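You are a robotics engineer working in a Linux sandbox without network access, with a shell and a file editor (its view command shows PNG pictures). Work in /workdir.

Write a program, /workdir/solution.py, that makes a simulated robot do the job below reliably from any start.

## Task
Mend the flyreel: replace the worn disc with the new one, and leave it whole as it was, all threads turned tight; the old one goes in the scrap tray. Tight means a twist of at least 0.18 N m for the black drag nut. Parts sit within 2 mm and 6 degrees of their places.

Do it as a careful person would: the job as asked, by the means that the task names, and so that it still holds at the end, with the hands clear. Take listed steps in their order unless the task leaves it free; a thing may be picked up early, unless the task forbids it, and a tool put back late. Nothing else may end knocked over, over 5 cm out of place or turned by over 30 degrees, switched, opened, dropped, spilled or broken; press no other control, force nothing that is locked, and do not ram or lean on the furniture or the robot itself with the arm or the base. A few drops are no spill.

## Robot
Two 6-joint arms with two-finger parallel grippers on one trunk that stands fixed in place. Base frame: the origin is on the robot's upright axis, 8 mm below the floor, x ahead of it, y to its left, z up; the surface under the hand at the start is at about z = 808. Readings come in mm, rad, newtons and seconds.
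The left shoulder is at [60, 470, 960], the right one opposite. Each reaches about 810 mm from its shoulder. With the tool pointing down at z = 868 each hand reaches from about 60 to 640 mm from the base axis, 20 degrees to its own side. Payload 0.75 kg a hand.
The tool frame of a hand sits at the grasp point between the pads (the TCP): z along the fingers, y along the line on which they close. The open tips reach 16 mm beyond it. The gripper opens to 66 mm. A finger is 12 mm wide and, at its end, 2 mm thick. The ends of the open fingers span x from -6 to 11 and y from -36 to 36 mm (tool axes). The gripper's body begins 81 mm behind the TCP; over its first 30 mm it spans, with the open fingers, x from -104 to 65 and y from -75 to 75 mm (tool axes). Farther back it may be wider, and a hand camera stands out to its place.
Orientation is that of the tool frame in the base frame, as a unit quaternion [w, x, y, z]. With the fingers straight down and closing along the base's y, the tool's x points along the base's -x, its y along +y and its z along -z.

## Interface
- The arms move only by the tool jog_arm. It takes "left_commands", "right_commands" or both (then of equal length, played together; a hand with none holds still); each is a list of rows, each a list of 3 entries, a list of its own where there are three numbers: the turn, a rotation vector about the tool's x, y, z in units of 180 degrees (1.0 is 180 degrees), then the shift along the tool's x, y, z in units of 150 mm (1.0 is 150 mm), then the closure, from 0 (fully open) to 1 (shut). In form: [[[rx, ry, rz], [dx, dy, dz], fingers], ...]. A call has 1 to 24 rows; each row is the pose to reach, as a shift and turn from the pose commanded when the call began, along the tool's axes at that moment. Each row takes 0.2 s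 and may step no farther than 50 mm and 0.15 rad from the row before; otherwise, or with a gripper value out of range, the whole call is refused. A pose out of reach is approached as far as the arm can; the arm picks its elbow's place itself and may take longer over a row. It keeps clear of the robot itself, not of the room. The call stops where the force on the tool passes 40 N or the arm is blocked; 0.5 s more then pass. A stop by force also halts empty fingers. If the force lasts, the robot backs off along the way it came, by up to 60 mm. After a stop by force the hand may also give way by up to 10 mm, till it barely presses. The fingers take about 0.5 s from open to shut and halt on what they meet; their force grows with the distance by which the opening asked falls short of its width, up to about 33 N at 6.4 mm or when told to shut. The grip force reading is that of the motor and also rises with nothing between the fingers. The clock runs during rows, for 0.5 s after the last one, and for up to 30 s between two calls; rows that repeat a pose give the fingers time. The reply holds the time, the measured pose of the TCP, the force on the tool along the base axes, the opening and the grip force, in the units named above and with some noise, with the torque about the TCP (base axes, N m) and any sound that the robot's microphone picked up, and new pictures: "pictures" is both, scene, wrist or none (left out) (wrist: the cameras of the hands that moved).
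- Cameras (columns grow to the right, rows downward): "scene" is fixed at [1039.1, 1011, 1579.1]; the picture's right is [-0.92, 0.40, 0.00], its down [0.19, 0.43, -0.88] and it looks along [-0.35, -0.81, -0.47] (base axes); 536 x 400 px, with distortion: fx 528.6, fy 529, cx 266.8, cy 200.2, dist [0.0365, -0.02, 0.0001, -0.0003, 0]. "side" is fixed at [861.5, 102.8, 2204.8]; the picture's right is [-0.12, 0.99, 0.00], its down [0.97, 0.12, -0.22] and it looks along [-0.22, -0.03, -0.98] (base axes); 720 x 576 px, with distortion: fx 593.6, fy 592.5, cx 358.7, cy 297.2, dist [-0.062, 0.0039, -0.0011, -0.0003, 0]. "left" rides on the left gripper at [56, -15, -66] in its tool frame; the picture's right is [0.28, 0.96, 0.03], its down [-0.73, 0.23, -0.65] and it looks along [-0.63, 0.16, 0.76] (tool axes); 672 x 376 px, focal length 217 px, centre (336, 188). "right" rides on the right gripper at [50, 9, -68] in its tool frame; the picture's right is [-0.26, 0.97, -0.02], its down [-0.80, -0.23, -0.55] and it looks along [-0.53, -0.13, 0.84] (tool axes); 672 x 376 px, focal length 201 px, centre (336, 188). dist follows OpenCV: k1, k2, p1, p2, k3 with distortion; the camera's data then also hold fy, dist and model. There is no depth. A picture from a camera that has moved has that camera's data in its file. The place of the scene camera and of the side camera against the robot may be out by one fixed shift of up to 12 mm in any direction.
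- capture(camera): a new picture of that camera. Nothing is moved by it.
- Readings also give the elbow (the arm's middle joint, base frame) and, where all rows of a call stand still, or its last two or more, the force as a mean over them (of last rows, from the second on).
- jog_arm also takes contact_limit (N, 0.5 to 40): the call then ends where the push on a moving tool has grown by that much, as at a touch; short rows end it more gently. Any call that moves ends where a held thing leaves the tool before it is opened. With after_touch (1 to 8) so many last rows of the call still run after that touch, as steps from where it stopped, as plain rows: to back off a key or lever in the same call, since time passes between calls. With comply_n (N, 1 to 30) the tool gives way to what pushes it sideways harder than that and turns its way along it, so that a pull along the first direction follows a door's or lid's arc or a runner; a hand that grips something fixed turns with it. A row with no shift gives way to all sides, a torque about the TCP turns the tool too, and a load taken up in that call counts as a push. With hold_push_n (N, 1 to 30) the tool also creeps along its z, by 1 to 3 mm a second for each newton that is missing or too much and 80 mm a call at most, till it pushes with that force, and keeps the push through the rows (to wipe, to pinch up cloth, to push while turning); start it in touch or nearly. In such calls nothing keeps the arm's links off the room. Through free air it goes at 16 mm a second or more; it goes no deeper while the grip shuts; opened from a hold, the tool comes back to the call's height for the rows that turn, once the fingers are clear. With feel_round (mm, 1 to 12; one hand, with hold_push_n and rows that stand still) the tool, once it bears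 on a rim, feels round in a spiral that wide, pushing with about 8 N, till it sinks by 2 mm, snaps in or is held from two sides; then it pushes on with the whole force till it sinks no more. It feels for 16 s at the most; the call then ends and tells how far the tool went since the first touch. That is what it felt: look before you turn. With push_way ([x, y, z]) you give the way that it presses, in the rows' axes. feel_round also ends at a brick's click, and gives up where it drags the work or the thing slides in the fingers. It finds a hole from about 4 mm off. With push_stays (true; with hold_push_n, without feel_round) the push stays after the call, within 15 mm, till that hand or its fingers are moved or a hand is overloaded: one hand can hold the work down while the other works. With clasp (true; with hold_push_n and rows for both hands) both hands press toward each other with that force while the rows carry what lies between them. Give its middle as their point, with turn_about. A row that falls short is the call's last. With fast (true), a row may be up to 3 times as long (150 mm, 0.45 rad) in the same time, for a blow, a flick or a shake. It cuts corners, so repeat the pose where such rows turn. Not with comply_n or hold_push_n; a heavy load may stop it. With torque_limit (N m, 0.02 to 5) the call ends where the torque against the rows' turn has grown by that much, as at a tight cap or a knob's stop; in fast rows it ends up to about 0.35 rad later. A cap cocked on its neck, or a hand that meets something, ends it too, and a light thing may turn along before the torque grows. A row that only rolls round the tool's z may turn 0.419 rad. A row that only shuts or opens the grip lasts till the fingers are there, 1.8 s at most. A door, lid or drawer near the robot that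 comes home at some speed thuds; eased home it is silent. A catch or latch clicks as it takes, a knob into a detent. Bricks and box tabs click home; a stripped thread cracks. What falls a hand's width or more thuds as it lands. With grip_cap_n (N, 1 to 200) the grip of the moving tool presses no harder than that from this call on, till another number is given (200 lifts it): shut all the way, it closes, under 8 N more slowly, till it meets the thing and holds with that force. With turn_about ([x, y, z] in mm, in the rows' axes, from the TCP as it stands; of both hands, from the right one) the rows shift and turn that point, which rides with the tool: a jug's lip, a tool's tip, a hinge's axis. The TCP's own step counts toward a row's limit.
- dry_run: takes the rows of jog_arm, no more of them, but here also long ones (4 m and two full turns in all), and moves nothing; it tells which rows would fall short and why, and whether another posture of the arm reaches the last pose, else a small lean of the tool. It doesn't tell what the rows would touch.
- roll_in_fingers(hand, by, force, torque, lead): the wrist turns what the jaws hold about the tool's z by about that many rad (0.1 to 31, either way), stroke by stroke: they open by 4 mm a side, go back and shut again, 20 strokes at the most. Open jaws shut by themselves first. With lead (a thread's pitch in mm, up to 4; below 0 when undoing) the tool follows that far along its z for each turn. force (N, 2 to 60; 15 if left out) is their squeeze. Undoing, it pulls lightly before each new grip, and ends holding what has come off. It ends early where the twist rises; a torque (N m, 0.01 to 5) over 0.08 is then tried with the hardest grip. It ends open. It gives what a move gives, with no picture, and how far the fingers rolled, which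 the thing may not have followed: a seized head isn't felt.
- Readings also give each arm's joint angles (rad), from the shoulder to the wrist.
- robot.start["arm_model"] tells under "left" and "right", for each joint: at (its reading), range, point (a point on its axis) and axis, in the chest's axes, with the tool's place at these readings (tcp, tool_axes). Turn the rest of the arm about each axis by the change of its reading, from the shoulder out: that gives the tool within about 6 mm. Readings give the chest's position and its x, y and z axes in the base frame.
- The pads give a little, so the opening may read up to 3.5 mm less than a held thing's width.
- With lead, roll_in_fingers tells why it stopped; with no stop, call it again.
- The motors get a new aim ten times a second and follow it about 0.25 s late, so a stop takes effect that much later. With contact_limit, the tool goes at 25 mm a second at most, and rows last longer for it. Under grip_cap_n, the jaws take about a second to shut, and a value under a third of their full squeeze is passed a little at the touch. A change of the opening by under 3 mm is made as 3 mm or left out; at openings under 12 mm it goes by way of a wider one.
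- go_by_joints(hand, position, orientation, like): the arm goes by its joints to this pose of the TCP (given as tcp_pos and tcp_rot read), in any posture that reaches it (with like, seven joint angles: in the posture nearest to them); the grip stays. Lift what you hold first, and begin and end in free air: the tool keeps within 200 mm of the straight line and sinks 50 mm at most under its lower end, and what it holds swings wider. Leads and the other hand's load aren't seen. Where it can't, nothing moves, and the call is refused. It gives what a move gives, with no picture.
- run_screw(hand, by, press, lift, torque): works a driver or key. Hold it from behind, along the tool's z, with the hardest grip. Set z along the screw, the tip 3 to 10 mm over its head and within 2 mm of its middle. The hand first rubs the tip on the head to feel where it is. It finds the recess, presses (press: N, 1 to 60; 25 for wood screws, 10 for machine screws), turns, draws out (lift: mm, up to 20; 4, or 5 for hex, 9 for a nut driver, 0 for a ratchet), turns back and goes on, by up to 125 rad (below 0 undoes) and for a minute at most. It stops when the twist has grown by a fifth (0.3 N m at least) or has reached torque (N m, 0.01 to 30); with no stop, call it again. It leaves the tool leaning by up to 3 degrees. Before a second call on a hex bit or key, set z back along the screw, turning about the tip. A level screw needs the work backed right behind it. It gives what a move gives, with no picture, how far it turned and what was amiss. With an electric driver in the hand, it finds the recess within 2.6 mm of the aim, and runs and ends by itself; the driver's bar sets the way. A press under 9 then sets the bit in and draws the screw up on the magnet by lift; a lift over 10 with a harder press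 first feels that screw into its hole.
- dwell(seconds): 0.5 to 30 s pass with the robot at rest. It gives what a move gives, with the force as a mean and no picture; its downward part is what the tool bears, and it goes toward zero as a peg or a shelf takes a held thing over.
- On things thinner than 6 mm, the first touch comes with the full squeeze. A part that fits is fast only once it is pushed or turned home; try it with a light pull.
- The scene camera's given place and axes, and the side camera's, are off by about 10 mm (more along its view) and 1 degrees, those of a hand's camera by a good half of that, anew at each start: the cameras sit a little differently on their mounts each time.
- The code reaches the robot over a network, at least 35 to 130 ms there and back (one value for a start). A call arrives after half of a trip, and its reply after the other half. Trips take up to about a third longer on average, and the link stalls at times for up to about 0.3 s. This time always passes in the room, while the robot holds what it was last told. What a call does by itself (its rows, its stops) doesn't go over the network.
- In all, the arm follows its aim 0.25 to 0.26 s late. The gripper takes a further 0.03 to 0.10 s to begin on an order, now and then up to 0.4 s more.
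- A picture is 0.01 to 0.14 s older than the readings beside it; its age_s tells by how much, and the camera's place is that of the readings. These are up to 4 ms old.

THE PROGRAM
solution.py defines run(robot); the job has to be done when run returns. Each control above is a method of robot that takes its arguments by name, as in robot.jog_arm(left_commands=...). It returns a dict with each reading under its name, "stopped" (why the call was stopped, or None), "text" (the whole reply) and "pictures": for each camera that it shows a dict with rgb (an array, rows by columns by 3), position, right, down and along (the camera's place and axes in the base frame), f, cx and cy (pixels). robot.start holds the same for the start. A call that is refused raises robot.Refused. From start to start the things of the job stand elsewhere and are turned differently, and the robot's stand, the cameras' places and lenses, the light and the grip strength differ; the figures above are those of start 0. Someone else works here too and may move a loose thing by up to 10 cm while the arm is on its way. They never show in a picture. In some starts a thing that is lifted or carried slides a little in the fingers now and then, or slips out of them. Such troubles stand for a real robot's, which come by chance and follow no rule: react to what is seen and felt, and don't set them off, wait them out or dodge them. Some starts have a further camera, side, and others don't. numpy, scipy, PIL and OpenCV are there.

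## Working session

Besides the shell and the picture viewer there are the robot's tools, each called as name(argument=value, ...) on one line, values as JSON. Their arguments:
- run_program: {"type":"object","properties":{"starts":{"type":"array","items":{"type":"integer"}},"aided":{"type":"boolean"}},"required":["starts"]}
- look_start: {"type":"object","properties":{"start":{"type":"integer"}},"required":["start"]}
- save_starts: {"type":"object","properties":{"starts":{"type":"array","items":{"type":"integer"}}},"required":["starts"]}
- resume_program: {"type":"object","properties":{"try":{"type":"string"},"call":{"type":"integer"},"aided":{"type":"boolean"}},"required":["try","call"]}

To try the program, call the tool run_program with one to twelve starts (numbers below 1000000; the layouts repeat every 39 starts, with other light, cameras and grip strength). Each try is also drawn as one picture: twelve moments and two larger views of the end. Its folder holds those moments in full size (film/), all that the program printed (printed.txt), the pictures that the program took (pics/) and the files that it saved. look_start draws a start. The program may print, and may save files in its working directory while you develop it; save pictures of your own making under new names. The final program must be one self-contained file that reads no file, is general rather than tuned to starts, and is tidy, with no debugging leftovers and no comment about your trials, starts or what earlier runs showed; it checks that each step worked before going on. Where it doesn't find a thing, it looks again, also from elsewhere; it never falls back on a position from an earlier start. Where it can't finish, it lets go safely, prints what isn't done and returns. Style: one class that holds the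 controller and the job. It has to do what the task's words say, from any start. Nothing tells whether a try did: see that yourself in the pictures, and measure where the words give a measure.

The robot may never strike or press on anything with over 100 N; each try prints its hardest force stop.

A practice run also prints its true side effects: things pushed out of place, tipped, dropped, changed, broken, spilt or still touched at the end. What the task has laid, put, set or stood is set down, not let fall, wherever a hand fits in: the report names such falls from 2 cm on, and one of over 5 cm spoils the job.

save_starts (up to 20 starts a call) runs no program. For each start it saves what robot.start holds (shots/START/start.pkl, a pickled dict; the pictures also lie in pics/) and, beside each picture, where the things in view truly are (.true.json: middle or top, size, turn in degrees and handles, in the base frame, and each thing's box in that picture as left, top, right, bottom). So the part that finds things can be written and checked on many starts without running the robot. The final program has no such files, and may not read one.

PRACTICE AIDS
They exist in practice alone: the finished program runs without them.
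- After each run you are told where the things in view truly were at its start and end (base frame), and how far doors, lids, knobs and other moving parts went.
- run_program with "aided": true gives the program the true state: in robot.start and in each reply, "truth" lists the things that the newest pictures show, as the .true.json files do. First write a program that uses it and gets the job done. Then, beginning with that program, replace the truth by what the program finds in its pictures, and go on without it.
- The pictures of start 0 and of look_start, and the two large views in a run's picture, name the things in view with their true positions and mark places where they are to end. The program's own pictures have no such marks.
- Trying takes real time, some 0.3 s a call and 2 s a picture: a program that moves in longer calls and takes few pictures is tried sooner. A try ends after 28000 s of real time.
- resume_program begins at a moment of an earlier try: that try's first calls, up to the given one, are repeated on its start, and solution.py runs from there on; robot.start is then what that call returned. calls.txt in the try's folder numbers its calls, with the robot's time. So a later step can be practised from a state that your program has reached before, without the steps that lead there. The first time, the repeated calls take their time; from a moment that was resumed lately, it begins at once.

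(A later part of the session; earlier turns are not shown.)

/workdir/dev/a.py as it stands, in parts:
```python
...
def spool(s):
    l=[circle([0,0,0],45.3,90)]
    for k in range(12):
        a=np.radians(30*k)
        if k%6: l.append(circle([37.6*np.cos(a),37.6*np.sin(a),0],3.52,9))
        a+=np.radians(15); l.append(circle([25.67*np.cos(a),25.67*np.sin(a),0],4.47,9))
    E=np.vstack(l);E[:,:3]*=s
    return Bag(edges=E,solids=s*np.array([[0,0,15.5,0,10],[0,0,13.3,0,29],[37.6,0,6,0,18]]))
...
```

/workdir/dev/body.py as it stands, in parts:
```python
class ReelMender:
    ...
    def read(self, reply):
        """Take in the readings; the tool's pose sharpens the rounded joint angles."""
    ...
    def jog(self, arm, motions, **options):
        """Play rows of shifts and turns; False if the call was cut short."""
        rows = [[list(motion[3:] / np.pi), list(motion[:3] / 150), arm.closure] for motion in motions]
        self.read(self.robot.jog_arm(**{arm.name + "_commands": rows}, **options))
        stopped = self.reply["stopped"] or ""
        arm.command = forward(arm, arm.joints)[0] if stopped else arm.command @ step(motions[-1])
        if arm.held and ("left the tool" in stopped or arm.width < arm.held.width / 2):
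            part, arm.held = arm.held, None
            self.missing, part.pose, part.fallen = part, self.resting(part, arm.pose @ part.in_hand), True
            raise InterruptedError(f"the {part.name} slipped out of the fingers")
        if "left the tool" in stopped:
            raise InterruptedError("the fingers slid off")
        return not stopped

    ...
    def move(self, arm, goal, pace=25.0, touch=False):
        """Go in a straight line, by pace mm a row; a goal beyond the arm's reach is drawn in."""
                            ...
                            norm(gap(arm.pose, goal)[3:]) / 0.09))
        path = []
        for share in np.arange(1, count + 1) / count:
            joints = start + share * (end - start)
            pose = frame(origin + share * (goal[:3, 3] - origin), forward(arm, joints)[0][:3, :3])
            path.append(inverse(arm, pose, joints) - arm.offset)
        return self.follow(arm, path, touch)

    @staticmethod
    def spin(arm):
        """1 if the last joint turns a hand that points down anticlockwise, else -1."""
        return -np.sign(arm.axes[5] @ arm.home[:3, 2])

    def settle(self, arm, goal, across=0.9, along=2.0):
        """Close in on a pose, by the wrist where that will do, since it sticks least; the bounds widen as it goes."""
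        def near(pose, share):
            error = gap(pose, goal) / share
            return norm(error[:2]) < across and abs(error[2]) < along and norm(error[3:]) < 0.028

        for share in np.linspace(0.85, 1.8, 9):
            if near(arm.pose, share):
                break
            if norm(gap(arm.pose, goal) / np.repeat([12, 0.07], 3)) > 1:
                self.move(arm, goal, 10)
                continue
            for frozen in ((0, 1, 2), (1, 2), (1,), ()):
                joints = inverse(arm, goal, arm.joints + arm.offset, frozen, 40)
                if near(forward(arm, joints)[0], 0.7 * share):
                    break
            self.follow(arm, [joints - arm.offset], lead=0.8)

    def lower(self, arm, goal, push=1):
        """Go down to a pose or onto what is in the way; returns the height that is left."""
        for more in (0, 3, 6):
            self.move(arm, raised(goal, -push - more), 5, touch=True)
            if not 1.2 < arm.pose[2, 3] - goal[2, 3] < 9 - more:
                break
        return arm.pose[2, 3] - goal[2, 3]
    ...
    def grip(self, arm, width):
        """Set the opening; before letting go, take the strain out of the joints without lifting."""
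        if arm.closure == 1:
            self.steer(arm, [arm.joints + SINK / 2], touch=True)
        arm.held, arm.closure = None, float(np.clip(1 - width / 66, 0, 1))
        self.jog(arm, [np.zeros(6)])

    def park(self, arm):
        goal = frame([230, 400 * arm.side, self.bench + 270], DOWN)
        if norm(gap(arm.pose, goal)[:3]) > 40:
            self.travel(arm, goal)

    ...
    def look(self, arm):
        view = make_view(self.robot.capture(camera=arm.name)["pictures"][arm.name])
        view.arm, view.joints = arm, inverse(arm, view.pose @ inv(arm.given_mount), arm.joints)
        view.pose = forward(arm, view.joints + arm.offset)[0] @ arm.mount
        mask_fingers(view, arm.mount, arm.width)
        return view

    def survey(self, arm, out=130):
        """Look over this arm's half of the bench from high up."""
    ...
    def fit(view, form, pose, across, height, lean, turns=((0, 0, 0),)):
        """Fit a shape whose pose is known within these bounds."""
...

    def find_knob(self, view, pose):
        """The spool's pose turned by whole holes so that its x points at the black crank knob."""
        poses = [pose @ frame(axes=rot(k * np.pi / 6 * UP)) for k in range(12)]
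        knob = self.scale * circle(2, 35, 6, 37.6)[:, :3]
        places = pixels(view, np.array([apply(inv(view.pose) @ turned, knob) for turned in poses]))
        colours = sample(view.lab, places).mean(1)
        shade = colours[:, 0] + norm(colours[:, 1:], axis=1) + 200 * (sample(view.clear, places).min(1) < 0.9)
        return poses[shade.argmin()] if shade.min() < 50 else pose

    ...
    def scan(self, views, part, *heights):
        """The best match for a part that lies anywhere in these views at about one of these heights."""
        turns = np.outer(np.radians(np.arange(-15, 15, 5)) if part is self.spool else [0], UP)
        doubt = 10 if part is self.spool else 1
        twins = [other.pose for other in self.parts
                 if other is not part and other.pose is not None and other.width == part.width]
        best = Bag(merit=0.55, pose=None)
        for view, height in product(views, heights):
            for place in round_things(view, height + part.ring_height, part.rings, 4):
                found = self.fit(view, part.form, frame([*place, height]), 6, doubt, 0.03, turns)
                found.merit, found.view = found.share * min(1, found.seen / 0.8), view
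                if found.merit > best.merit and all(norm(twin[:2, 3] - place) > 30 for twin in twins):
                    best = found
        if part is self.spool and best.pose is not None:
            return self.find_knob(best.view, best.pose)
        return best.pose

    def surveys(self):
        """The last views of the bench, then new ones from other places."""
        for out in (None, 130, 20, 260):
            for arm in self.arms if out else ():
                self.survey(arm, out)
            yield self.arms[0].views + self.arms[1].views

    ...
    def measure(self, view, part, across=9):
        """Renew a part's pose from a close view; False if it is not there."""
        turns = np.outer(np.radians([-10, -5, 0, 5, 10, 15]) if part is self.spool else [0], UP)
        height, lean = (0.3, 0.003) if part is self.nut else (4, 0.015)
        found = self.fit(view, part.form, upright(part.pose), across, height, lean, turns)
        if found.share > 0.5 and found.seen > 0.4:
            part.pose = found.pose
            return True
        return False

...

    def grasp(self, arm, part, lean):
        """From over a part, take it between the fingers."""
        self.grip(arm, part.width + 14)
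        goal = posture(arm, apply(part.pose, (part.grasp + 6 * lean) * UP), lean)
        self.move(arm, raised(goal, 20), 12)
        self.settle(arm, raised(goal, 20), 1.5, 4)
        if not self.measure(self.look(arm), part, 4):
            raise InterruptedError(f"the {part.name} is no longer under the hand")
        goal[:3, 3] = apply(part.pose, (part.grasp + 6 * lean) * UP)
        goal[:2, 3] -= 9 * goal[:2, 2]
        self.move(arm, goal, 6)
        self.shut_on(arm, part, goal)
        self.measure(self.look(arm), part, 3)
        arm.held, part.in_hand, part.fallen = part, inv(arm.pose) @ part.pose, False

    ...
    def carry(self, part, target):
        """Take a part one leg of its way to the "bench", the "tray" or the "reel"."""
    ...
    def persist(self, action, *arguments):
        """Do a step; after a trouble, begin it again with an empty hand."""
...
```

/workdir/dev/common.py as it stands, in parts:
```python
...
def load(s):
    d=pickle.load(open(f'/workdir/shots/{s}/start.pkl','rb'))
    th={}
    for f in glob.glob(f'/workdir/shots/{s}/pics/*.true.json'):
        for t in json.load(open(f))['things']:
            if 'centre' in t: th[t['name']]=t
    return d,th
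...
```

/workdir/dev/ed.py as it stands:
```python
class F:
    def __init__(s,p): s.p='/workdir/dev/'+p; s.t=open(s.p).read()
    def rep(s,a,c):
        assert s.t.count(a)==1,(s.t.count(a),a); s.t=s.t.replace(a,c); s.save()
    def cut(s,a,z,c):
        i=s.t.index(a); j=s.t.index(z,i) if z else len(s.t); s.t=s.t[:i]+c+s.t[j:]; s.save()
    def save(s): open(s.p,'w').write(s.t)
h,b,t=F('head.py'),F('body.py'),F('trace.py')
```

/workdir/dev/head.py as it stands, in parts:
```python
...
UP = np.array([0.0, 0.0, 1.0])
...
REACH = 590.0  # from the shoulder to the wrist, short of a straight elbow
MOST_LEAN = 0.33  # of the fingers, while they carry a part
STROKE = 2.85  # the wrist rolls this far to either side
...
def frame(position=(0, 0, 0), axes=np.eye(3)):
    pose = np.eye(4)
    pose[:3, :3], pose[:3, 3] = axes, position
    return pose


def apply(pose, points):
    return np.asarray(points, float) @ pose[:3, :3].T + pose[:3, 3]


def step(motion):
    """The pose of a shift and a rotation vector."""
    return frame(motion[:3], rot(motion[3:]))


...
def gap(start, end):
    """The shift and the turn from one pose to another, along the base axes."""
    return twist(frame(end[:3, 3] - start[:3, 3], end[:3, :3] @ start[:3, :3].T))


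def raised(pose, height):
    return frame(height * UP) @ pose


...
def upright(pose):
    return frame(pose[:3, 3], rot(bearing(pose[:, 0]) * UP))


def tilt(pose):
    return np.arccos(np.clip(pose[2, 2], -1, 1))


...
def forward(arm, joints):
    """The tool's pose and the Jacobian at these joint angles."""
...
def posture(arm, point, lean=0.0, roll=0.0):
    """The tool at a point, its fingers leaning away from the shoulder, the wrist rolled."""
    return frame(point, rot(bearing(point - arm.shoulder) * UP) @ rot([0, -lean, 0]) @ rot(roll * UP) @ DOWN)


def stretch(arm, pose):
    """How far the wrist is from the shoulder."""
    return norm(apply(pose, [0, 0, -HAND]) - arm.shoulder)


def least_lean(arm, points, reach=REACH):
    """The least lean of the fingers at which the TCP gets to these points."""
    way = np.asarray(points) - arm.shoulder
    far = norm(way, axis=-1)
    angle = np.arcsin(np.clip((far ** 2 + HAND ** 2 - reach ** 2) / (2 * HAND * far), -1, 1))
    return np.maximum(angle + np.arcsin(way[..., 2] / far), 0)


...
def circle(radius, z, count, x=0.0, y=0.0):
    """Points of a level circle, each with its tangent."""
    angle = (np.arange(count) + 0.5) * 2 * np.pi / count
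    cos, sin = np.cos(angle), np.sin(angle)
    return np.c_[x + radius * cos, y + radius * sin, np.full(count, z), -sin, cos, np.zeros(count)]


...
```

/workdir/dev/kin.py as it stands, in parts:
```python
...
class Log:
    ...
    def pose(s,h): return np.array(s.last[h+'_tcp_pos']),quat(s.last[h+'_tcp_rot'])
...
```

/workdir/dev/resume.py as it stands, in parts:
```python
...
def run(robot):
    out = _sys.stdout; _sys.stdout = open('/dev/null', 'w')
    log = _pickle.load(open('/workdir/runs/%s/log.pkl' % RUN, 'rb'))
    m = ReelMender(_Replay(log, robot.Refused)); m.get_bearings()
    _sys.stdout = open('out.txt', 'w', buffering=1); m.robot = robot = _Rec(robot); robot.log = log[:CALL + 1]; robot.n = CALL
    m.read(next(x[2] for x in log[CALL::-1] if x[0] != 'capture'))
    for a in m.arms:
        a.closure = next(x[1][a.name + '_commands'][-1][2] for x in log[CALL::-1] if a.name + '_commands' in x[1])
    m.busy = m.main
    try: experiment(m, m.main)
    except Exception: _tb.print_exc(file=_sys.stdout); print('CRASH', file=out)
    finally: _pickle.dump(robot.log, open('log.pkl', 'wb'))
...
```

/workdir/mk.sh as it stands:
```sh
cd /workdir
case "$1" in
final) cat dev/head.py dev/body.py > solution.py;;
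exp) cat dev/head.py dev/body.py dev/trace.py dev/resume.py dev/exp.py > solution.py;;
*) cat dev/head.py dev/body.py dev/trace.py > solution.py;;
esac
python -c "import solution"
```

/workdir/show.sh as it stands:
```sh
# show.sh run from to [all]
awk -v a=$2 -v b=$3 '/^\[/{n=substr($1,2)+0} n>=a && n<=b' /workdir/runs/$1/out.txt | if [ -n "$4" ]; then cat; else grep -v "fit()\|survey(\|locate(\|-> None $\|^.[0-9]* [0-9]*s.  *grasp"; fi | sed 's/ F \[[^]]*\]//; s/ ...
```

View /workdir/dev/v_1016.png

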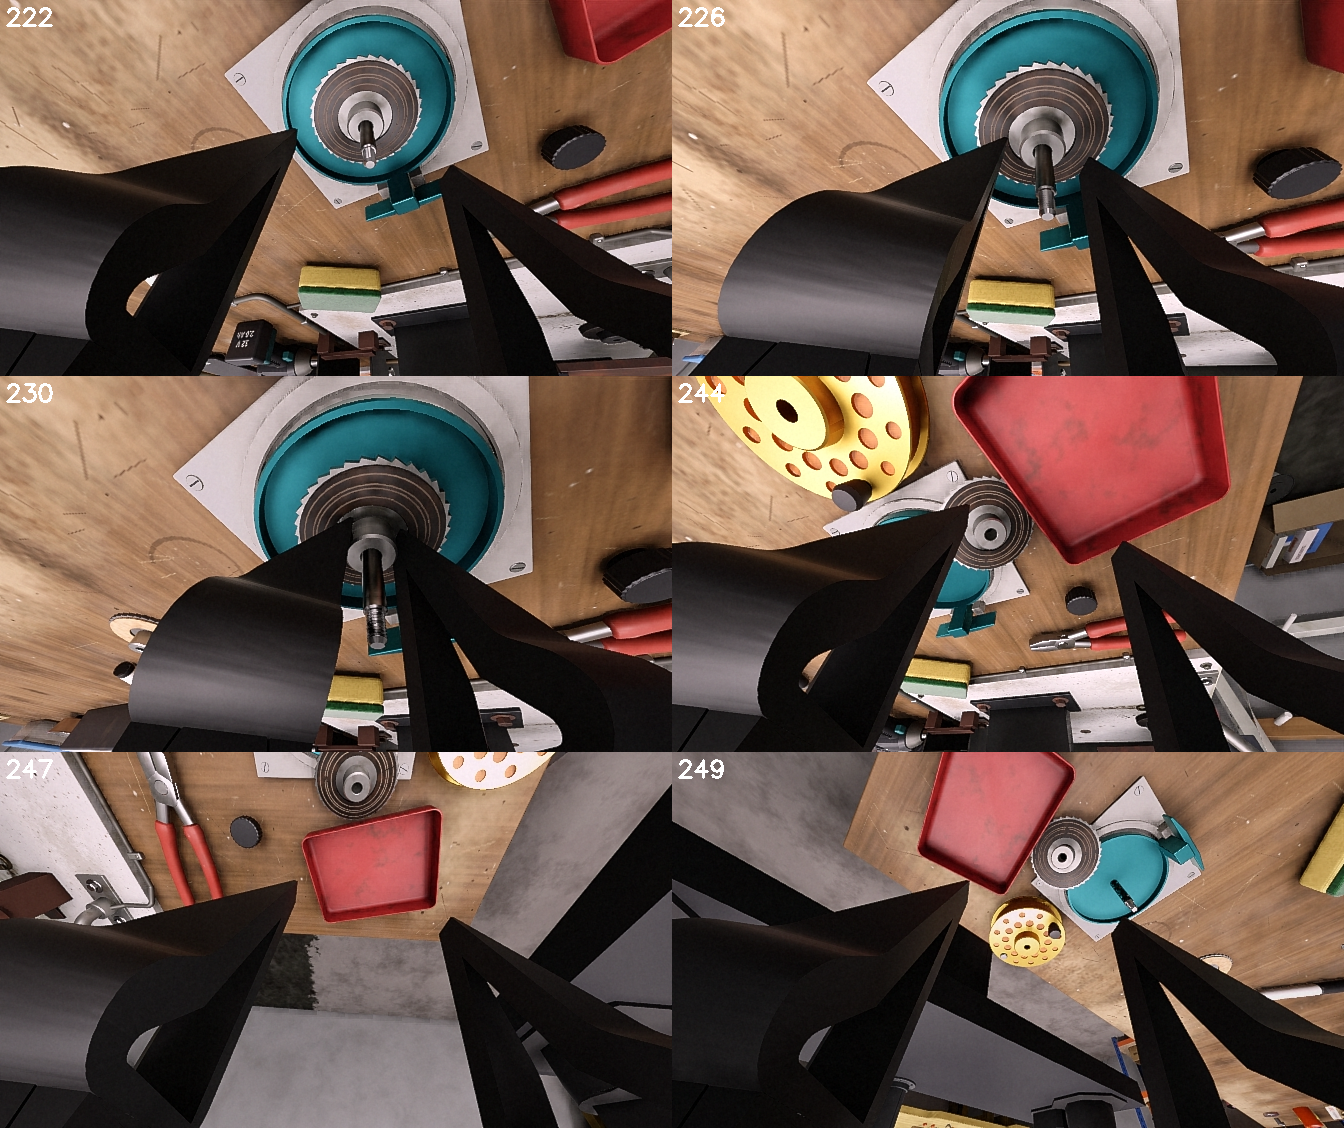

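```bash
cd /workdir && sh show.sh 041_start1016 318 356 all | grep -v TRUE | cut -c1-120| head -30; python - <<'E'
import pickle,cv2,numpy as np
np.set_printoptions(suppress=True,precision=2,linewidth=200)
log=pickle.load(open('/workdir/runs/041_start1016/log.pkl','rb'))
print(np.array(log[0][2]['arm_model']['right']['range']).T)
for n in range(0,376):
    k,a,r=log[n]
    if 'right_commands' in a and n>30: print(n,len(a['right_commands']),r['right_tcp_pos'],np.array(r['right_joint angles']),r['right_ft_force'],r['left_tcp_pos'])
print([l for l in log[356][2]['text'].split('\n') if not l.startswith(('left_','right_','chest'))])
E
```

```text
[322] scan(.., worn disc, 796.51, 796.82) -> None 
[322 389s] hunt(worn disc)
[322 389s] survey(left, 130)
[329 398s] survey(right, 130)
[337] scan(.., worn disc, 796.51) -> None 
[337 411s] survey(left, 20)
[345 424s] survey(right, 20)
[354] scan(.., worn disc, 796.51) -> [458.4 162.7 796.5] 
[354] carry(worn disc, tray) -> None 
[355 442s] carry(worn disc, tray)
[355 442s] locate(left, worn disc)
[356] ## jog_arm stopped in row 17 (right hand): the arm was blocked; the commanded pose is now the measured one []
[[-3.05 -1.82  0.    0.03 -3.05 -1.83 -3.05]
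 [ 3.05  1.22  0.    3.11  3.05  2.2   3.05]]
331 12 [249.7, -122.2, 1076.5] [1.06 0.1  0.   1.39 0.03 1.62 1.1 ] [-5.7, -9.0, -6.2] [224.5, 395.6, 1071.2]
333 4 [251.1, -121.7, 1077.0] [1.06 0.11 0.   1.37 0.03 1.63 0.01] [-4.0, -7.6, -4.3] [224.5, 395.6, 1071.2]
334 13 [353.0, -121.3, 1076.7] [ 0.89  0.29  0.    1.13 -0.03  1.64  0.92] [-7.4, -8.1, -6.0] [224.5, 395.6, 1071.2]
336 3 [401.0, -121.4, 1077.9] [ 0.87  0.29  0.    1.15 -0.19  1.46  0.91] [9.5, 10.3, 5.4] [224.5, 395.6, 1071.2]
338 13 [235.3, -388.9, 1070.4] [ 0.38 -0.59  0.    2.07  0.05  1.6   0.43] [6.2, 3.1, 3.7] [224.5, 395.6, 1071.2]
347 16 [251.1, -11.1, 1075.7] [1.16 0.54 0.   0.73 0.03 1.84 1.21] [-6.4, -17.7, -8.9] [226.4, 394.2, 1070.3]
349 4 [251.4, -10.5, 1072.9] [1.16 0.55 0.   0.72 0.03 1.85 0.01] [-5.4, -14.4, -8.5] [226.4, 394.2, 1070.3]
350 14 [346.1, -22.3, 1075.9] [ 1.02  0.77  0.    0.32 -0.04  1.98  1.02] [-5.4, -9.9, -4.3] [226.4, 394.2, 1070.3]
352 3 [348.1, -22.9, 1074.4] [ 1.02  0.8   0.    0.26 -0.05  2.01  0.01] [-4.1, -7.4, -2.5] [226.4, 394.2, 1070.3]
353 12 [395.7, -20.3, 1086.2] [ 1.01  0.89  0.    0.07 -0.25  1.95  0.92] [-2.3, -3.4, -3.2] [226.4, 394.2, 1070.3]
356 17 [454.0, -176.8, 1148.3] [0.64 0.77 0.   0.02 0.01 2.21 0.68] [-7.4, -6.3, -10.3] [226.4, 394.2, 1070.3]
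357 24 [454.0, -176.7, 1148.1] [0.64 0.77 0.   0.02 0.01 2.21 0.68] [-7.5, -6.4, -10.7] [226.4, 394.2, 1070.3]
358 8 [454.0, -176.7, 1148.1] [0.64 0.77 0.   0.02 0.01 2.21 0.68] [-7.3, -5.1, -10.2] [226.4, 394.2, 1070.3]
374 19 [457.6, -174.3, 1142.4] [0.64 0.73 0.   0.13 0.01 2.16 0.68] [-3.6, -2.3, -9.3] [461.9, 161.3, 961.4]
['time: 447.6', "right joints allow a turn about the tool's z of: [0.0, 0.0]", 'stops so far: 1', 'stopped in row 17 (right hand): the arm was blocked; the commanded pose is now the measured one']
```

```bash
cd /workdir && sed -n 36,137p dev/head.py; sed -n '/^def top_view/,/^def rough_cells/p' dev/head.py
```

```text
# ---------------------------------------------------------------- geometry

def rot(vector):
    return cv2.Rodrigues(np.asarray(vector, float))[0]


def frame(position=(0, 0, 0), axes=np.eye(3)):
    pose = np.eye(4)
    pose[:3, :3], pose[:3, 3] = axes, position
    return pose


def apply(pose, points):
    return np.asarray(points, float) @ pose[:3, :3].T + pose[:3, 3]


def step(motion):
    """The pose of a shift and a rotation vector."""
    return frame(motion[:3], rot(motion[3:]))


def twist(pose):
    """The shift and the rotation vector of a pose."""
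    return np.r_[pose[:3, 3], Rotation.from_matrix(pose[:3, :3]).as_rotvec()]


def gap(start, end):
    """The shift and the turn from one pose to another, along the base axes."""
    return twist(frame(end[:3, 3] - start[:3, 3], end[:3, :3] @ start[:3, :3].T))


def raised(pose, height):
    return frame(height * UP) @ pose


def bearing(vector):
    return np.arctan2(vector[1], vector[0])


def wrap(angle):
    return (angle + np.pi) % (2 * np.pi) - np.pi


def upright(pose):
    return frame(pose[:3, 3], rot(bearing(pose[:, 0]) * UP))


def tilt(pose):
    return np.arccos(np.clip(pose[2, 2], -1, 1))


def square_axes(axes):
    return Rotation.from_matrix(np.array(axes).T).as_matrix()


def forward(arm, joints):
    """The tool's pose and the Jacobian at these joint angles."""
    pose, axes, points = np.eye(4), [], []
    for axis, point, angle in zip(arm.axes, arm.points, joints - arm.at):
        axes.append(pose[:3, :3] @ axis)
        points.append(apply(pose, point))
        turn = rot(axis * angle)
        pose = pose @ frame(point - turn @ point, turn)
    pose = pose @ arm.home
    return pose, np.vstack([np.cross(axes, pose[:3, 3] - points).T, np.transpose(axes)])


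def inverse(arm, goal, joints, frozen=(), lever=200.0):
    """The joint angles that come nearest to a pose; a turn counts as at that lever."""
    joints, weight = np.array(joints, float), np.repeat([1.0, lever], 3)
    for _ in range(60):
        pose, jacobian = forward(arm, joints)
        jacobian = jacobian * weight[:, None]
        jacobian[:, list(frozen)] = 0
        change = np.linalg.solve(jacobian.T @ jacobian + np.eye(6), jacobian.T @ (weight * gap(pose, goal)))
        joints += change * min(1, 0.3 / (np.abs(change).max() + 1e-12))
        joints[2] = max(joints[2], 0.25)
        if np.abs(change).max() < 1e-5:
            break
    return joints


def posture(arm, point, lean=0.0, roll=0.0):
    """The tool at a point, its fingers leaning away from the shoulder, the wrist rolled."""
    return frame(point, rot(bearing(point - arm.shoulder) * UP) @ rot([0, -lean, 0]) @ rot(roll * UP) @ DOWN)


def stretch(arm, pose):
    """How far the wrist is from the shoulder."""
    return norm(apply(pose, [0, 0, -HAND]) - arm.shoulder)


def least_lean(arm, points, reach=REACH):
    """The least lean of the fingers at which the TCP gets to these points."""
    way = np.asarray(points) - arm.shoulder
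    far = norm(way, axis=-1)
    angle = np.arcsin(np.clip((far ** 2 + HAND ** 2 - reach ** 2) / (2 * HAND * far), -1, 1))
    return np.maximum(angle + np.arcsin(way[..., 2] / far), 0)


def top_view(view, height):
    """The colours of the map's cells at a height, and how steeply each is seen (0: not at all)."""
    rays = apply(inv(view.pose), np.dstack([MAP, np.full(MAP.shape[:2], height)]))
    places = pixels(view, rays)
    steep = (view.pose[2, 3] - height) / norm(rays, axis=2)
    return sample(view.lab, places), steep * (sample(view.clear, places) > 0.9) * (steep > 0.45)


def steepest(layers, otherwise):
    """Join the (values, steepness) maps of several views."""
    values, steep = np.array(layers).swapaxes(0, 1)
    return np.where(steep.max(0) > 0, np.take_along_axis(values, steep.argmax(0)[None], 0)[0], otherwise)


def round_things(view, height, radii, count):
    """The places where a view shows concentric level circles best."""
    colours, steep = top_view(view, height)
    grain = edge_grain(colours) * (steep > 0)[..., None]
    x, y = CELL * np.mgrid[-28:29, -28:29][::-1]
    rings = sum(np.exp(-0.5 * ((np.hypot(x, y) - radius) / 1.8) ** 2) for radius in radii)
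    angle = 2 * np.arctan2(y, x)
    kernels = -rings / rings.sum() * [np.cos(angle), np.sin(angle)]
    score = sum(cv2.filter2D(grain[..., k], -1, kernel) for k, kernel in enumerate(kernels))
    peaks = np.where(score == cv2.dilate(score, np.ones((15, 15))), score, 0).ravel()
    return [MAP.reshape(-1, 2)[k] for k in np.argsort(-peaks)[:count] if peaks[k] > 0.1]


def rough_cells(views, height):
```

```bash
cd /workdir && cat > dev/slips.py <<'E'
import glob,re,pickle,numpy as np
np.set_printoptions(suppress=True,precision=0,linewidth=200)
tot=0
for d in sorted(glob.glob('runs/0[2-9][0-9]_*')):
    try: T=open(d+'/out.txt').read()
    except FileNotFoundError: continue
    if 'carry(new disc' not in T and 'slipped' not in T: continue
    tot+=1
    for m in re.finditer(r'\[(\d+)\] +(\w+)\((\w+)[^\n]*!!! InterruptedError\(.the ([\w ]+) slipped[^\n]*\n([^\n]*)',T):
        n=int(m[1]); log=pickle.load(open(d+'/log.pkl','rb'))
        arm='left' if 'left_commands' in log[n][1] else 'right'
        g=max(j for j in range(n) if arm+'_commands' in log[j][1] and log[j][1][arm+'_commands'][-1][2]<1)
        p0,p1=np.array(log[g][2][arm+'_tcp_pos']),np.array(log[n][2][arm+'_tcp_pos'])
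        key=m[4].split()[0] if 'disc' in m[4] else m[4].split()[-1]
        print(d[5:],n,m[2],key,'dt %.0f'%(log[n][2]['time']-log[g][2]['time']),'xy %.0f up %.0f'%(np.linalg.norm((p1-p0)[:2]),(p1-p0)[2]),re.findall(key+r' [^;]* (t\d+)',m[5]))
print(tot,'runs')
E
python dev/slips.py
```

```text
030_start7 354 lower new dt 70 xy 202 up 70 ['t13']
032_start7 348 thread_on spool dt 4 xy 2 up 62 ['t0']
033_start38 327 thread_on spool dt 4 xy 0 up 50 ['t0']
034_start29 173 draw_off spool dt 6 xy 0 up 25 ['t0']
034_start29 297 thread_on new dt 4 xy 1 up 63 ['t0']
034_start29 349 thread_on spool dt 3 xy 1 up 44 ['t0']
035_start1010 250 draw_off worn dt 6 xy 3 up 30 ['t0']
035_start1016 295 thread_on new dt 3 xy 1 up 32 ['t0']
035_start1038 221 draw_off worn dt 6 xy 1 up 36 ['t0']
035_start1038 246 draw_off worn dt 6 xy 3 up 38 ['t0']
041_start1016 238 lay_in_tray worn dt 12 xy 111 up 68 ['t22']
79 runs
```

```bash
cd /workdir/dev && python - <<'E'
from ed import *
h.rep('''        jacobian[:, list(frozen)] = 0
        change = np.linalg.solve(jacobian.T @ jacobian + np.eye(6), jacobian.T @ (weight * gap(pose, goal)))
        joints += change * min(1, 0.3 / (np.abs(change).max() + 1e-12))
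        joints[2] = max(joints[2], 0.25)
''','''        for fixed in ([*frozen], [*frozen, 2]):
            jacobian[:, fixed] = 0
            change = np.linalg.solve(jacobian.T @ jacobian + np.eye(6), jacobian.T @ (weight * gap(pose, goal)))
            if joints[2] > LEAST_BEND or change[2] >= 0:
                break
        joints += change * min(1, 0.3 / (np.abs(change).max() + 1e-12))
        joints[2] = max(joints[2], LEAST_BEND)
''')
h.rep('''MOST_LEAN =''','''LEAST_BEND = 0.25  # of the elbow
MOST_LEAN =''')
b.rep('for out in (None, 130, 20, 260):','for out in (None, 130, 60, 260):')
b.rep('''    def find_knob(self, view, pose):''','''    def fit_part(self, view, part, pose, across, height, lean):
        """Fit a part however it is turned; one that has fallen may also lie aslant on something."""
        turns = np.outer(np.radians(np.arange(-10, 20, 5)) if part is self.spool else [0], UP)
        found = self.fit(view, part.form, pose, across, height, lean, turns)
        if part.fallen and part is not self.nut and found.share < 0.8:
            slants = np.vstack([circle(0.17 * ring, 0, 6 * ring) for ring in (1, 2, 3)])[:, None, :3]
            aslant = self.fit(view, part.form, raised(upright(pose), 6), 12, 12, 0.1, (slants + turns).reshape(-1, 3))
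            if aslant.share > max(found.share + 0.1, 0.7) and aslant.seen > 0.7:
                return aslant
        return found

    def find_knob(self, view, pose):''')
b.rep('''        turns = np.outer(np.radians(np.arange(-15, 15, 5)) if part is self.spool else [0], UP)
        doubt = 10''','''        doubt = 10''')
b.rep('self.fit(view, part.form, frame([*place, height]), 6, doubt, 0.03, turns)','self.fit_part(view, part, frame([*place, height]), 6, doubt, 0.03)')
b.rep('''        turns = np.outer(np.radians([-10, -5, 0, 5, 10, 15]) if part is self.spool else [0], UP)
        height, lean = (0.3, 0.003) if part is self.nut else (4, 0.015)
        found = self.fit(view, part.form, upright(part.pose), across, height, lean, turns)
''','''        height, lean = (0.3, 0.003) if part is self.nut else (4, 0.015)
        found = self.fit_part(view, part, part.pose if part.fallen else upright(part.pose), across, height, lean)
''')
b.cut('''    def grasp(self, arm, part, lean):''','''        self.move(arm, goal, 6)
        self.shut_on''','''    @staticmethod
    def gripping(arm, part, lean):
        """The tool's pose for taking a part: slanted along with it, and leaning farther if the reach then needs it."""
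        slant = part.pose @ inv(upright(part.pose)) if tilt(part.pose) > 0.05 else np.eye(4)
        for total in lean + np.linspace(0, tilt(slant), 8):
            goal = posture(arm, part.pose[:3, 3] + (part.grasp + 6 * total) * UP, total)
            goal[:2, 3] -= 9 * goal[:2, 2]
            if stretch(arm, slant @ raised(goal, 20)) < REACH:
                break
        return slant @ goal

    def grasp(self, arm, part, lean):
        """From over a part, take it between the fingers."""
        lean = max(lean - tilt(part.pose) * part.fallen, least_lean(arm, apply(part.pose, (part.grasp + 20) * UP)))
        self.grip(arm, part.width + 14)
        over = frame(20 * part.pose[:3, 2]) @ self.gripping(arm, part, lean)
        self.move(arm, over, 12)
        self.settle(arm, over, 1.5, 4)
        if not self.measure(self.look(arm), part, 4):
            raise InterruptedError(f"the {part.name} is no longer under the hand")
        goal = self.gripping(arm, part, lean)
''')
E
cat > exp.py <<'E'
RUN, CALL = '041_start1016', 239
def experiment(m, a):
    m.spool.pose = frame([360.4, 107.3, m.bench]); m.nut.pose = frame([556, 197, m.bench])
    m.worn.pose = frame([442.5, 195, 800.5]); m.worn.fallen = True; m.missing = m.worn
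    m.persist(m.bring, m.worn, 'tray')
    for out in (60, 260):
        for arm in m.arms: m.survey(arm, out); print(arm.joints * 10)
    m.park(m.busy)
E
cd .. && sh mk.sh exp
```

```text
(no output)
```

resume_program(try="041_start1016", call=239, aided=true)

```text
start 1016: the program ran to its end; ended at 417 s after 95 calls; force stops 0; side effects: none; picture: runs/042_start1016/film.png
truly, at the start (base frame, mm): new disc middle [497.0, -141.0, 804.0], turned 103.0 degrees; gold fly spool middle [476.0, 91.0, 834.0], turned 2.0 degrees; black drag nut middle [476.0, 91.0, 861.0], turned -28.0 degrees; scrap tray top [432.0, 230.0, 799.0], turned -75.0 degrees; scrap tray middle [432.0, 230.0, 807.0], turned -75.0 degrees; fly reel frame middle [483.0, 91.0, 831.0], turned -178.0 degrees; sponge middle [662.0, -30.0, 814.0]; pliers middle [622.0, 211.0, 803.0], turned -93.0 degrees; marker pen middle [583.0, -285.0, 805.0], turned -30.0 degrees; reel clicker button middle [746.0, 51.0, 1015.0], slid to -0.0 (shut 0.0, open 12.0)
truly, at the end (base frame, mm): new disc middle [497.0, -141.0, 804.0], turned 103.0 degrees; gold fly spool middle [362.0, 109.0, 819.0], turned -5.0 degrees; black drag nut middle [558.0, 199.0, 805.0], turned -58.0 degrees; worn disc middle [456.0, 156.0, 815.0], turned -179.0 degrees; scrap tray top [432.0, 230.0, 799.0], turned -75.0 degrees; scrap tray middle [432.0, 230.0, 807.0], turned -75.0 degrees; marker pen middle [583.0, -285.0, 805.0], turned -30.0 degrees; power switch middle [675.0, -444.0, 886.0], turned to -0.0 degrees (shut 0.0, open 48.0); take-up switch middle [676.0, -504.0, 886.0], turned to -0.0 degrees (shut 0.0, open 48.0); driver battery middle [753.0, -267.0, 826.0], turned -93.0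 degrees; sponge middle [662.0, -30.0, 814.0]; fly reel frame middle [482.0, 91.0, 831.0], turned -178.0 degrees
truly, parts that move: reel clicker button slides from 0 (shut) to 12 (open) mm: -0 at the start, -0 to -0 on the way, -0 at the end; reel spool turns from 0 (shut) to 360 (open) degrees: 0 at the start, 0 to 0 on the way, 0 at the end; star reel clamp turns from 0 (shut) to 90 (open) degrees: 0 at the start, 0 to 0 on the way, 0 at the end; wing reel clamp turns from 0 (shut) to 90 (open) degrees: 0 at the start, 0 to 0 on the way, 0 at the end; drag preset knob turns from 0 (shut) to 240 (open) degrees: 120 at the start, 120 to 120 on the way, 120 at the end; power switch turns from 0 (shut) to 48 (open) degrees: -0 at the start, -0 to -0 on the way, -0 at the end; take-up switch turns from 0 (shut) to 48 (open) degrees: -0 at the start, -0 to -0 on the way, -0 at the end
CRASH
```

```bash
cd /workdir && cut -c1-170 runs/042*/out.txt | head -70
```

```text
[239 301s] locate(left, worn disc)
[243]  fit() -> share 0.00 seen 0.00 [433.5 186.  796.5] tilt 0.0 
[243]  fit() -> share 0.00 seen 0.00 [430.5 183.  794.5] tilt 9.7 
[243 312s]  look_around(left, [442.5 195.  800.5])
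[245] ## jog_arm None ["left hand out of reach, approached as far as the arm can: row 2 (row 2: the arm would meet the robot's body; short by 28.0 mm and 0.035 rad)"]
[246] ## jog_arm None ["left hand out of reach, approached as far as the arm can: row 1 (row 1: the arm would meet the robot's body; short by 34.0 mm and 0.052 rad)"]
[247] ## jog_arm None ["left hand out of reach, approached as far as the arm can: row 1 (row 1: the arm would meet the robot's body; short by 38.0 mm and 0.052 rad)"]
[248] ## jog_arm None ["left hand out of reach, approached as far as the arm can: row 3 (row 3: the arm would meet the robot's body; short by 0.0 mm and 0.314 rad)"]
[250] ## jog_arm None ["left hand out of reach, approached as far as the arm can: row 2 (row 2: the arm would meet the robot's body; short by 0.0 mm and 0.07 rad)"]
[253]  scan(.., worn disc, 796.51, 800.50) -> None 
[253 321s]  hunt(worn disc)
[253 321s]   survey(left, 130)
[254] ## jog_arm None ["left hand out of reach, approached as far as the arm can: row 1 (row 1: the arm would meet the robot's body; short by 36.0 mm and 0.035 rad)"]
[255] ## jog_arm None ["left hand out of reach, approached as far as the arm can: row 1 (row 1: the arm would meet the robot's body; short by 19.0 mm and 0.0 rad)"]
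[256] ## jog_arm None ["left hand out of reach, approached as far as the arm can: row 1 (row 1: the arm would meet the robot's body; short by 26.0 mm and 0.0 rad)"]
[257] ## jog_arm None ["left hand out of reach, approached as far as the arm can: row 1 (row 1: the arm would meet the robot's body; short by 24.0 mm and 0.035 rad)"]
[259] ## jog_arm None ["left hand out of reach, approached as far as the arm can: row 1 (row 1: the arm would meet the robot's body; short by 43.0 mm and 0.052 rad)"]
[260] ## jog_arm None ["left hand out of reach, approached as far as the arm can: row 1 (row 1: the arm would meet the robot's body; short by 36.0 mm and 0.017 rad)"]
[261] ## jog_arm None ["left hand out of reach, approached as far as the arm can: row 1 (row 1: the arm would meet the robot's body; short by 14.0 mm and 0.0 rad)"]
[262] ## jog_arm None ["left hand out of reach, approached as far as the arm can: row 1 (row 1: the arm would meet the robot's body; short by 29.0 mm and 0.017 rad)"]
[264] ## jog_arm None ["left hand out of reach, approached as far as the arm can: row 1 (row 1: the arm would meet the robot's body; short by 42.0 mm and 0.052 rad)"]
[265] ## jog_arm None ["left hand out of reach, approached as far as the arm can: row 1 (row 1: the arm would meet the robot's body; short by 39.0 mm and 0.017 rad)"]
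[266] ## jog_arm None ["left hand out of reach, approached as far as the arm can: row 1 (row 1: the arm would meet the robot's body; short by 38.0 mm and 0.017 rad)"]
[267] ## jog_arm None ["left hand out of reach, approached as far as the arm can: row 1 (row 1: the arm would meet the robot's body; short by 35.0 mm and 0.017 rad)"]
[268 336s]   survey(right, 130)
[269] ## jog_arm None ["left hand out of reach, approached as far as the arm can: row 1 (row 1: the arm would meet the robot's body; short by 43.0 mm and 0.052 rad)"]
[270] ## jog_arm None ["left hand out of reach, approached as far as the arm can: row 1 (row 1: the arm would meet the robot's body; short by 23.0 mm and 0.0 rad)"]
[271] ## jog_arm None ["left hand out of reach, approached as far as the arm can: row 1 (row 1: the arm would meet the robot's body; short by 25.0 mm and 0.0 rad)"]
[272] ## jog_arm None ["left hand out of reach, approached as far as the arm can: row 1 (row 1: the arm would meet the robot's body; short by 38.0 mm and 0.035 rad)"]
[279]   scan(.., worn disc, 796.51) -> None 
[279 349s]   survey(left, 60)
[281] ## jog_arm None ["left hand out of reach, approached as far as the arm can: row 1 (row 1: the arm would meet the robot's body; short by 42.0 mm and 0.105 rad)"]
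[282] ## jog_arm None ["left hand out of reach, approached as far as the arm can: row 1 (row 1: the arm would meet the robot's body; short by 23.0 mm and 0.0 rad)"]
[283] ## jog_arm None ["left hand out of reach, approached as far as the arm can: row 1 (row 1: the arm would meet the robot's body; short by 23.0 mm and 0.0 rad)"]
[284] ## jog_arm None ["left hand out of reach, approached as far as the arm can: row 1 (row 1: the arm would meet the robot's body; short by 24.0 mm and 0.017 rad)"]
[287] ## jog_arm None ["left hand out of reach, approached as far as the arm can: row 2 (row 2: the arm would meet the robot's body; short by 25.0 mm and 0.035 rad)"]
[288] ## jog_arm None ["left hand out of reach, approached as far as the arm can: row 1 (row 1: the arm would meet the robot's body; short by 30.0 mm and 0.035 rad)"]
[289] ## jog_arm None ["left hand out of reach, approached as far as the arm can: row 1 (row 1: the arm would meet the robot's body; short by 30.0 mm and 0.035 rad)"]
[290] ## jog_arm None ["left hand out of reach, approached as far as the arm can: row 1 (row 1: the arm would meet the robot's body; short by 14.0 mm and 0.017 rad)"]
[292] ## jog_arm None ["left hand out of reach, approached as far as the arm can: row 1 (row 1: the arm would meet the robot's body; short by 43.0 mm and 0.052 rad)"]
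[293] ## jog_arm None ["left hand out of reach, approached as far as the arm can: row 1 (row 1: the arm would meet the robot's body; short by 40.0 mm and 0.017 rad)"]
[294] ## jog_arm None ["left hand out of reach, approached as far as the arm can: row 1 (row 1: the arm would meet the robot's body; short by 38.0 mm and 0.017 rad)"]
[295] ## jog_arm None ["left hand out of reach, approached as far as the arm can: row 1 (row 1: the arm would meet the robot's body; short by 36.0 mm and 0.017 rad)"]
[296 370s]   survey(right, 60)
[297] ## jog_arm None ["left hand out of reach, approached as far as the arm can: row 1 (row 1: the arm would meet the robot's body; short by 41.0 mm and 0.052 rad)"]
[298] ## jog_arm None ["left hand out of reach, approached as far as the arm can: row 1 (row 1: the arm would meet the robot's body; short by 22.0 mm and 0.0 rad)"]
[299] ## jog_arm None ["left hand out of reach, approached as far as the arm can: row 1 (row 1: the arm would meet the robot's body; short by 25.0 mm and 0.0 rad)"]
[300] ## jog_arm None ["left hand out of reach, approached as far as the arm can: row 1 (row 1: the arm would meet the robot's body; short by 36.0 mm and 0.035 rad)"]
[307]   scan(.., worn disc, 796.51) -> None 
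[307 384s]   survey(left, 260)
[309] ## jog_arm None ["left hand out of reach, approached as far as the arm can: row 1 (row 1: the arm would meet the robot's body; short by 44.0 mm and 0.105 rad)"]
[310] ## jog_arm None ["left hand out of reach, approached as far as the arm can: row 1 (row 1: the arm would meet the robot's body; short by 24.0 mm and 0.0 rad)"]
[311] ## jog_arm None ["left hand out of reach, approached as far as the arm can: row 1 (row 1: the arm would meet the robot's body; short by 24.0 mm and 0.0 rad)"]
[312] ## jog_arm None ["left hand out of reach, approached as far as the arm can: row 1 (row 1: the arm would meet the robot's body; short by 42.0 mm and 0.035 rad)"]
[314] ## jog_arm None ["left hand out of reach, approached as far as the arm can: row 1 (row 1: the arm would meet the robot's body; short by 44.0 mm and 0.087 rad)"]
[315] ## jog_arm None ["left hand out of reach, approached as far as the arm can: row 1 (row 1: the arm would meet the robot's body; short by 24.0 mm and 0.0 rad)"]
[316] ## jog_arm None ["left hand out of reach, approached as far as the arm can: row 1 (row 1: the arm would meet the robot's body; short by 23.0 mm and 0.0 rad)"]
[317] ## jog_arm None ["left hand out of reach, approached as far as the arm can: row 1 (row 1: the arm would meet the robot's body; short by 42.0 mm and 0.035 rad)"]
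[319] ## jog_arm None ["left hand out of reach, approached as far as the arm can: row 1 (row 1: the arm would meet the robot's body; short by 44.0 mm and 0.07 rad)"]
[320] ## jog_arm None ["left hand out of reach, approached as far as the arm can: row 1 (row 1: the arm would meet the robot's body; short by 26.0 mm and 0.0 rad)"]
[321] ## jog_arm None ["left hand out of reach, approached as far as the arm can: row 1 (row 1: the arm would meet the robot's body; short by 24.0 mm and 0.0 rad)"]
[322] ## jog_arm None ["left hand out of reach, approached as far as the arm can: row 1 (row 1: the arm would meet the robot's body; short by 41.0 mm and 0.035 rad)"]
[323 403s]   survey(right, 260)
[324] ## jog_arm None ["left hand out of reach, approached as far as the arm can: row 1 (row 1: the arm would meet the robot's body; short by 39.0 mm and 0.07 rad)"]
[325] ## jog_arm None ["left hand out of reach, approached as far as the arm can: row 1 (row 1: the arm would meet the robot's body; short by 21.0 mm and 0.0 rad)"]
[326] ## jog_arm None ["left hand out of reach, approached as far as the arm can: row 1 (row 1: the arm would meet the robot's body; short by 25.0 mm and 0.0 rad)"]
[327] ## jog_arm None ["left hand out of reach, approached as far as the arm can: row 1 (row 1: the arm would meet the robot's body; short by 40.0 mm and 0.035 rad)"]
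[333]   scan(.., worn disc, 796.51) -> None 
[333]  hunt(worn disc) !!! RuntimeError('the worn disc is nowhere to be seen')
      TRUE new 497,-141,804 y103 t0; spool 362,109,819 y-5 t0; nut 558,199,805 y-58 t0; worn 456,156,815 y-179 t22; tray 432,230,807 y-75 t0; frame 482,91,831 y-178 t0
```

```bash
cd /workdir && python - <<'E'
import pickle,numpy as np
np.set_printoptions(suppress=True,precision=1,linewidth=200)
log=pickle.load(open('runs/042_start1016/log.pkl','rb')); old=pickle.load(open('runs/041_start1016/log.pkl','rb'))
for L,ns in ((log,(238,240,241)),(old,(241,242))):
  for n in ns:
    k,a,r=L[n]
    if 'left_commands' in a: print(n,len(a['left_commands']),np.array(a['left_commands'][-1][1])*150,r['left_tcp_pos'])
print([ (n,old[n][2]['left_tcp_pos']) for n in range(52,60) if 'left_commands' in old[n][1]])
E
grep -n "command" dev/resume.py
```

```text
238 6 [127.3  74.6  -6.3] [441.4, 198.6, 898.4]
240 4 [94.1 59.3 32.9] [395.3, 292.2, 858.7]
241 3 [94.9 51.2 10.5] [333.3, 380.5, 837.8]
241 2 [-3.   0.1 22.9] [443.8, 195.6, 879.1]
242 1 [ 1.1 -1.2 -5.7] [443.5, 194.8, 878.9]
[(52, [401.1, 132.3, 1073.4]), (54, [476.7, 92.5, 909.0]), (55, [476.2, 92.7, 903.1]), (57, [475.8, 93.0, 905.1]), (58, [475.5, 92.2, 903.9]), (59, [475.4, 92.5, 905.4])]
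22:        a.closure = next(x[1][a.name + '_commands'][-1][2] for x in log[CALL::-1] if a.name + '_commands' in x[1])
```

```bash
cd /workdir/dev && python - <<'E'
from ed import *
b.rep('''        arm.command = forward(arm, arm.joints)[0] if stopped else arm.command @ step(motions[-1])
''','''        short = stopped or "out of reach" in self.reply["text"]
        arm.command = forward(arm, arm.joints)[0] if short else arm.command @ step(motions[-1])
''')
r=F('resume.py')
r.rep('''    m.busy = m.main
''','''        m.read(log[0][2]); a.command = forward(a, a.joints)[0]
        for name, k, o in log[1:CALL + 1]:
            if a.name + '_commands' in k:
                m.read(o); row = k[a.name + '_commands'][-1]
                a.command = forward(a, a.joints)[0] if o['stopped'] else a.command @ step(np.r_[np.array(row[1]) * 150, np.array(row[0]) * np.pi])
    m.read(next(x[2] for x in log[CALL::-1] if x[0] != 'capture'))
    m.busy = m.main
''')
E
cd .. && sh mk.sh exp
```

```text
(no output)
```

resume_program(try="041_start1016", call=239, aided=true)

```text
start 1016: the program ran to its end; ended at 398 s after 70 calls; force stops 0; side effects: none; picture: runs/043_start1016/film.png
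truly, at the start (base frame, mm): new disc middle [497.0, -141.0, 804.0], turned 103.0 degrees; gold fly spool middle [476.0, 91.0, 834.0], turned 2.0 degrees; black drag nut middle [476.0, 91.0, 861.0], turned -28.0 degrees; scrap tray top [432.0, 230.0, 799.0], turned -75.0 degrees; scrap tray middle [432.0, 230.0, 807.0], turned -75.0 degrees; fly reel frame middle [483.0, 91.0, 831.0], turned -178.0 degrees; sponge middle [662.0, -30.0, 814.0]; pliers middle [622.0, 211.0, 803.0], turned -93.0 degrees; marker pen middle [583.0, -285.0, 805.0], turned -30.0 degrees; reel clicker button middle [746.0, 51.0, 1015.0], slid to -0.0 (shut 0.0, open 12.0)
truly, at the end (base frame, mm): new disc middle [497.0, -141.0, 804.0], turned 103.0 degrees; gold fly spool middle [362.0, 109.0, 819.0], turned -5.0 degrees; black drag nut middle [558.0, 199.0, 805.0], turned -58.0 degrees; worn disc middle [427.0, 231.0, 808.0], turned -173.0 degrees; scrap tray top [432.0, 230.0, 799.0], turned -75.0 degrees; scrap tray middle [432.0, 230.0, 807.0], turned -75.0 degrees
truly, parts that move: reel clicker button slides from 0 (shut) to 12 (open) mm: -0 at the start, -0 to -0 on the way, -0 at the end; star reel clamp turns from 0 (shut) to 90 (open) degrees: 0 at the start, 0 to 0 on the way, 0 at the end; reel spool turns from 0 (shut) to 360 (open) degrees: 0 at the start, 0 to 0 on the way, 0 at the end; wing reel clamp turns from 0 (shut) to 90 (open) degrees: 0 at the start, 0 to 0 on the way, 0 at the end; power switch turns from 0 (shut) to 48 (open) degrees: -0 at the start, -0 to -0 on the way, -0 at the end; take-up switch turns from 0 (shut) to 48 (open) degrees: -0 at the start, -0 to -0 on the way, -0 at the end
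```

```bash
cd /workdir && cut -c1-150 runs/043*/out.txt | head -40
```

```text
[239 301s] locate(left, worn disc)
[243]  fit() -> share 0.07 seen 1.00 [448.6 202.4 800.2] tilt 0.3 
[243]  fit() -> share 0.09 seen 1.00 [430.9 198.  794.2] tilt 31.6 
[243 312s]  look_around(left, [442.5 195.  800.5])
[250]  scan(.., worn disc, 796.51, 800.50) -> [454.3 150.9 807.1] 
[250 321s] carry(worn disc, tray)
[250 321s]  locate(left, worn disc)
[253]   fit() -> share 0.90 seen 1.00 [454.7 150.9 809.6] tilt 21.3 
[253 329s]  grasp(left, worn disc, 0.00)
[258]   fit() -> share 0.88 seen 0.86 [453.8 150.4 809.1] tilt 21.7 
[263]   fit() -> share 0.68 seen 0.47 [453.8 150.5 809.6] tilt 21.7 
[263]   fit() -> share 0.66 seen 0.47 [453.9 150.3 809.5] tilt 22.3 
[263]  grasp(left, worn disc, 0.00) -> None w 20.0 in hand [-0.3  0.2 21.7]
[263 338s]  lay_in_tray(left)
[266]    fit() -> share 0.94 seen 0.47 [432.3 228.9 872.4] tilt 0.6 
[266]   check_hold(left) -> . [-0.1 -0.1 21.8] [ 0.3 -0.6]
   tray share 0.92 seen 0.30 [426.  230.  796.5] tilt 0.0
[266 342s]   set_down(left, [426.  230.  800.5])
[269]     fit() -> share 0.92 seen 0.47 [425.7 229.5 841.2] tilt 0.3 
[269]    check_hold(left) -> . [-0.4 -0.1 21.9] [ 0.  -0.8]
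[271]    lower(left, [425.9 230.5 822.5], 5) -> 0.57 at [426.2 229.7 823. ] w 20.2 F [0.6, -0.4, 13.2]
      TRUE new 497,-141,804 y103 t0; spool 362,109,819 y-5 t0; nut 558,199,805 y-58 t0; worn 427,231,808 y-173 t0; tray 432,230,807 y-75 t0; frame 482
[273] carry(worn disc, tray) -> None 
[274 350s] locate(left, worn disc)
[278]  fit() -> share 0.99 seen 1.00 [426.5 229.6 800.6] tilt 0.2 
[278 354s] survey(left, 60)
[ 9.4  5.5  7.4 -2.  16.8  9.2]
[286 365s] survey(right, 60)
[ 9.7  5.7  7.1 -2.1 16.5  9.6]
[294 379s] survey(left, 260)
[ 6.1 -0.4 16.  -1.3 13.4  6.6]
[301 388s] survey(right, 260)
[ 6.4 -0.3 15.8 -1.5 13.1  7. ]
```

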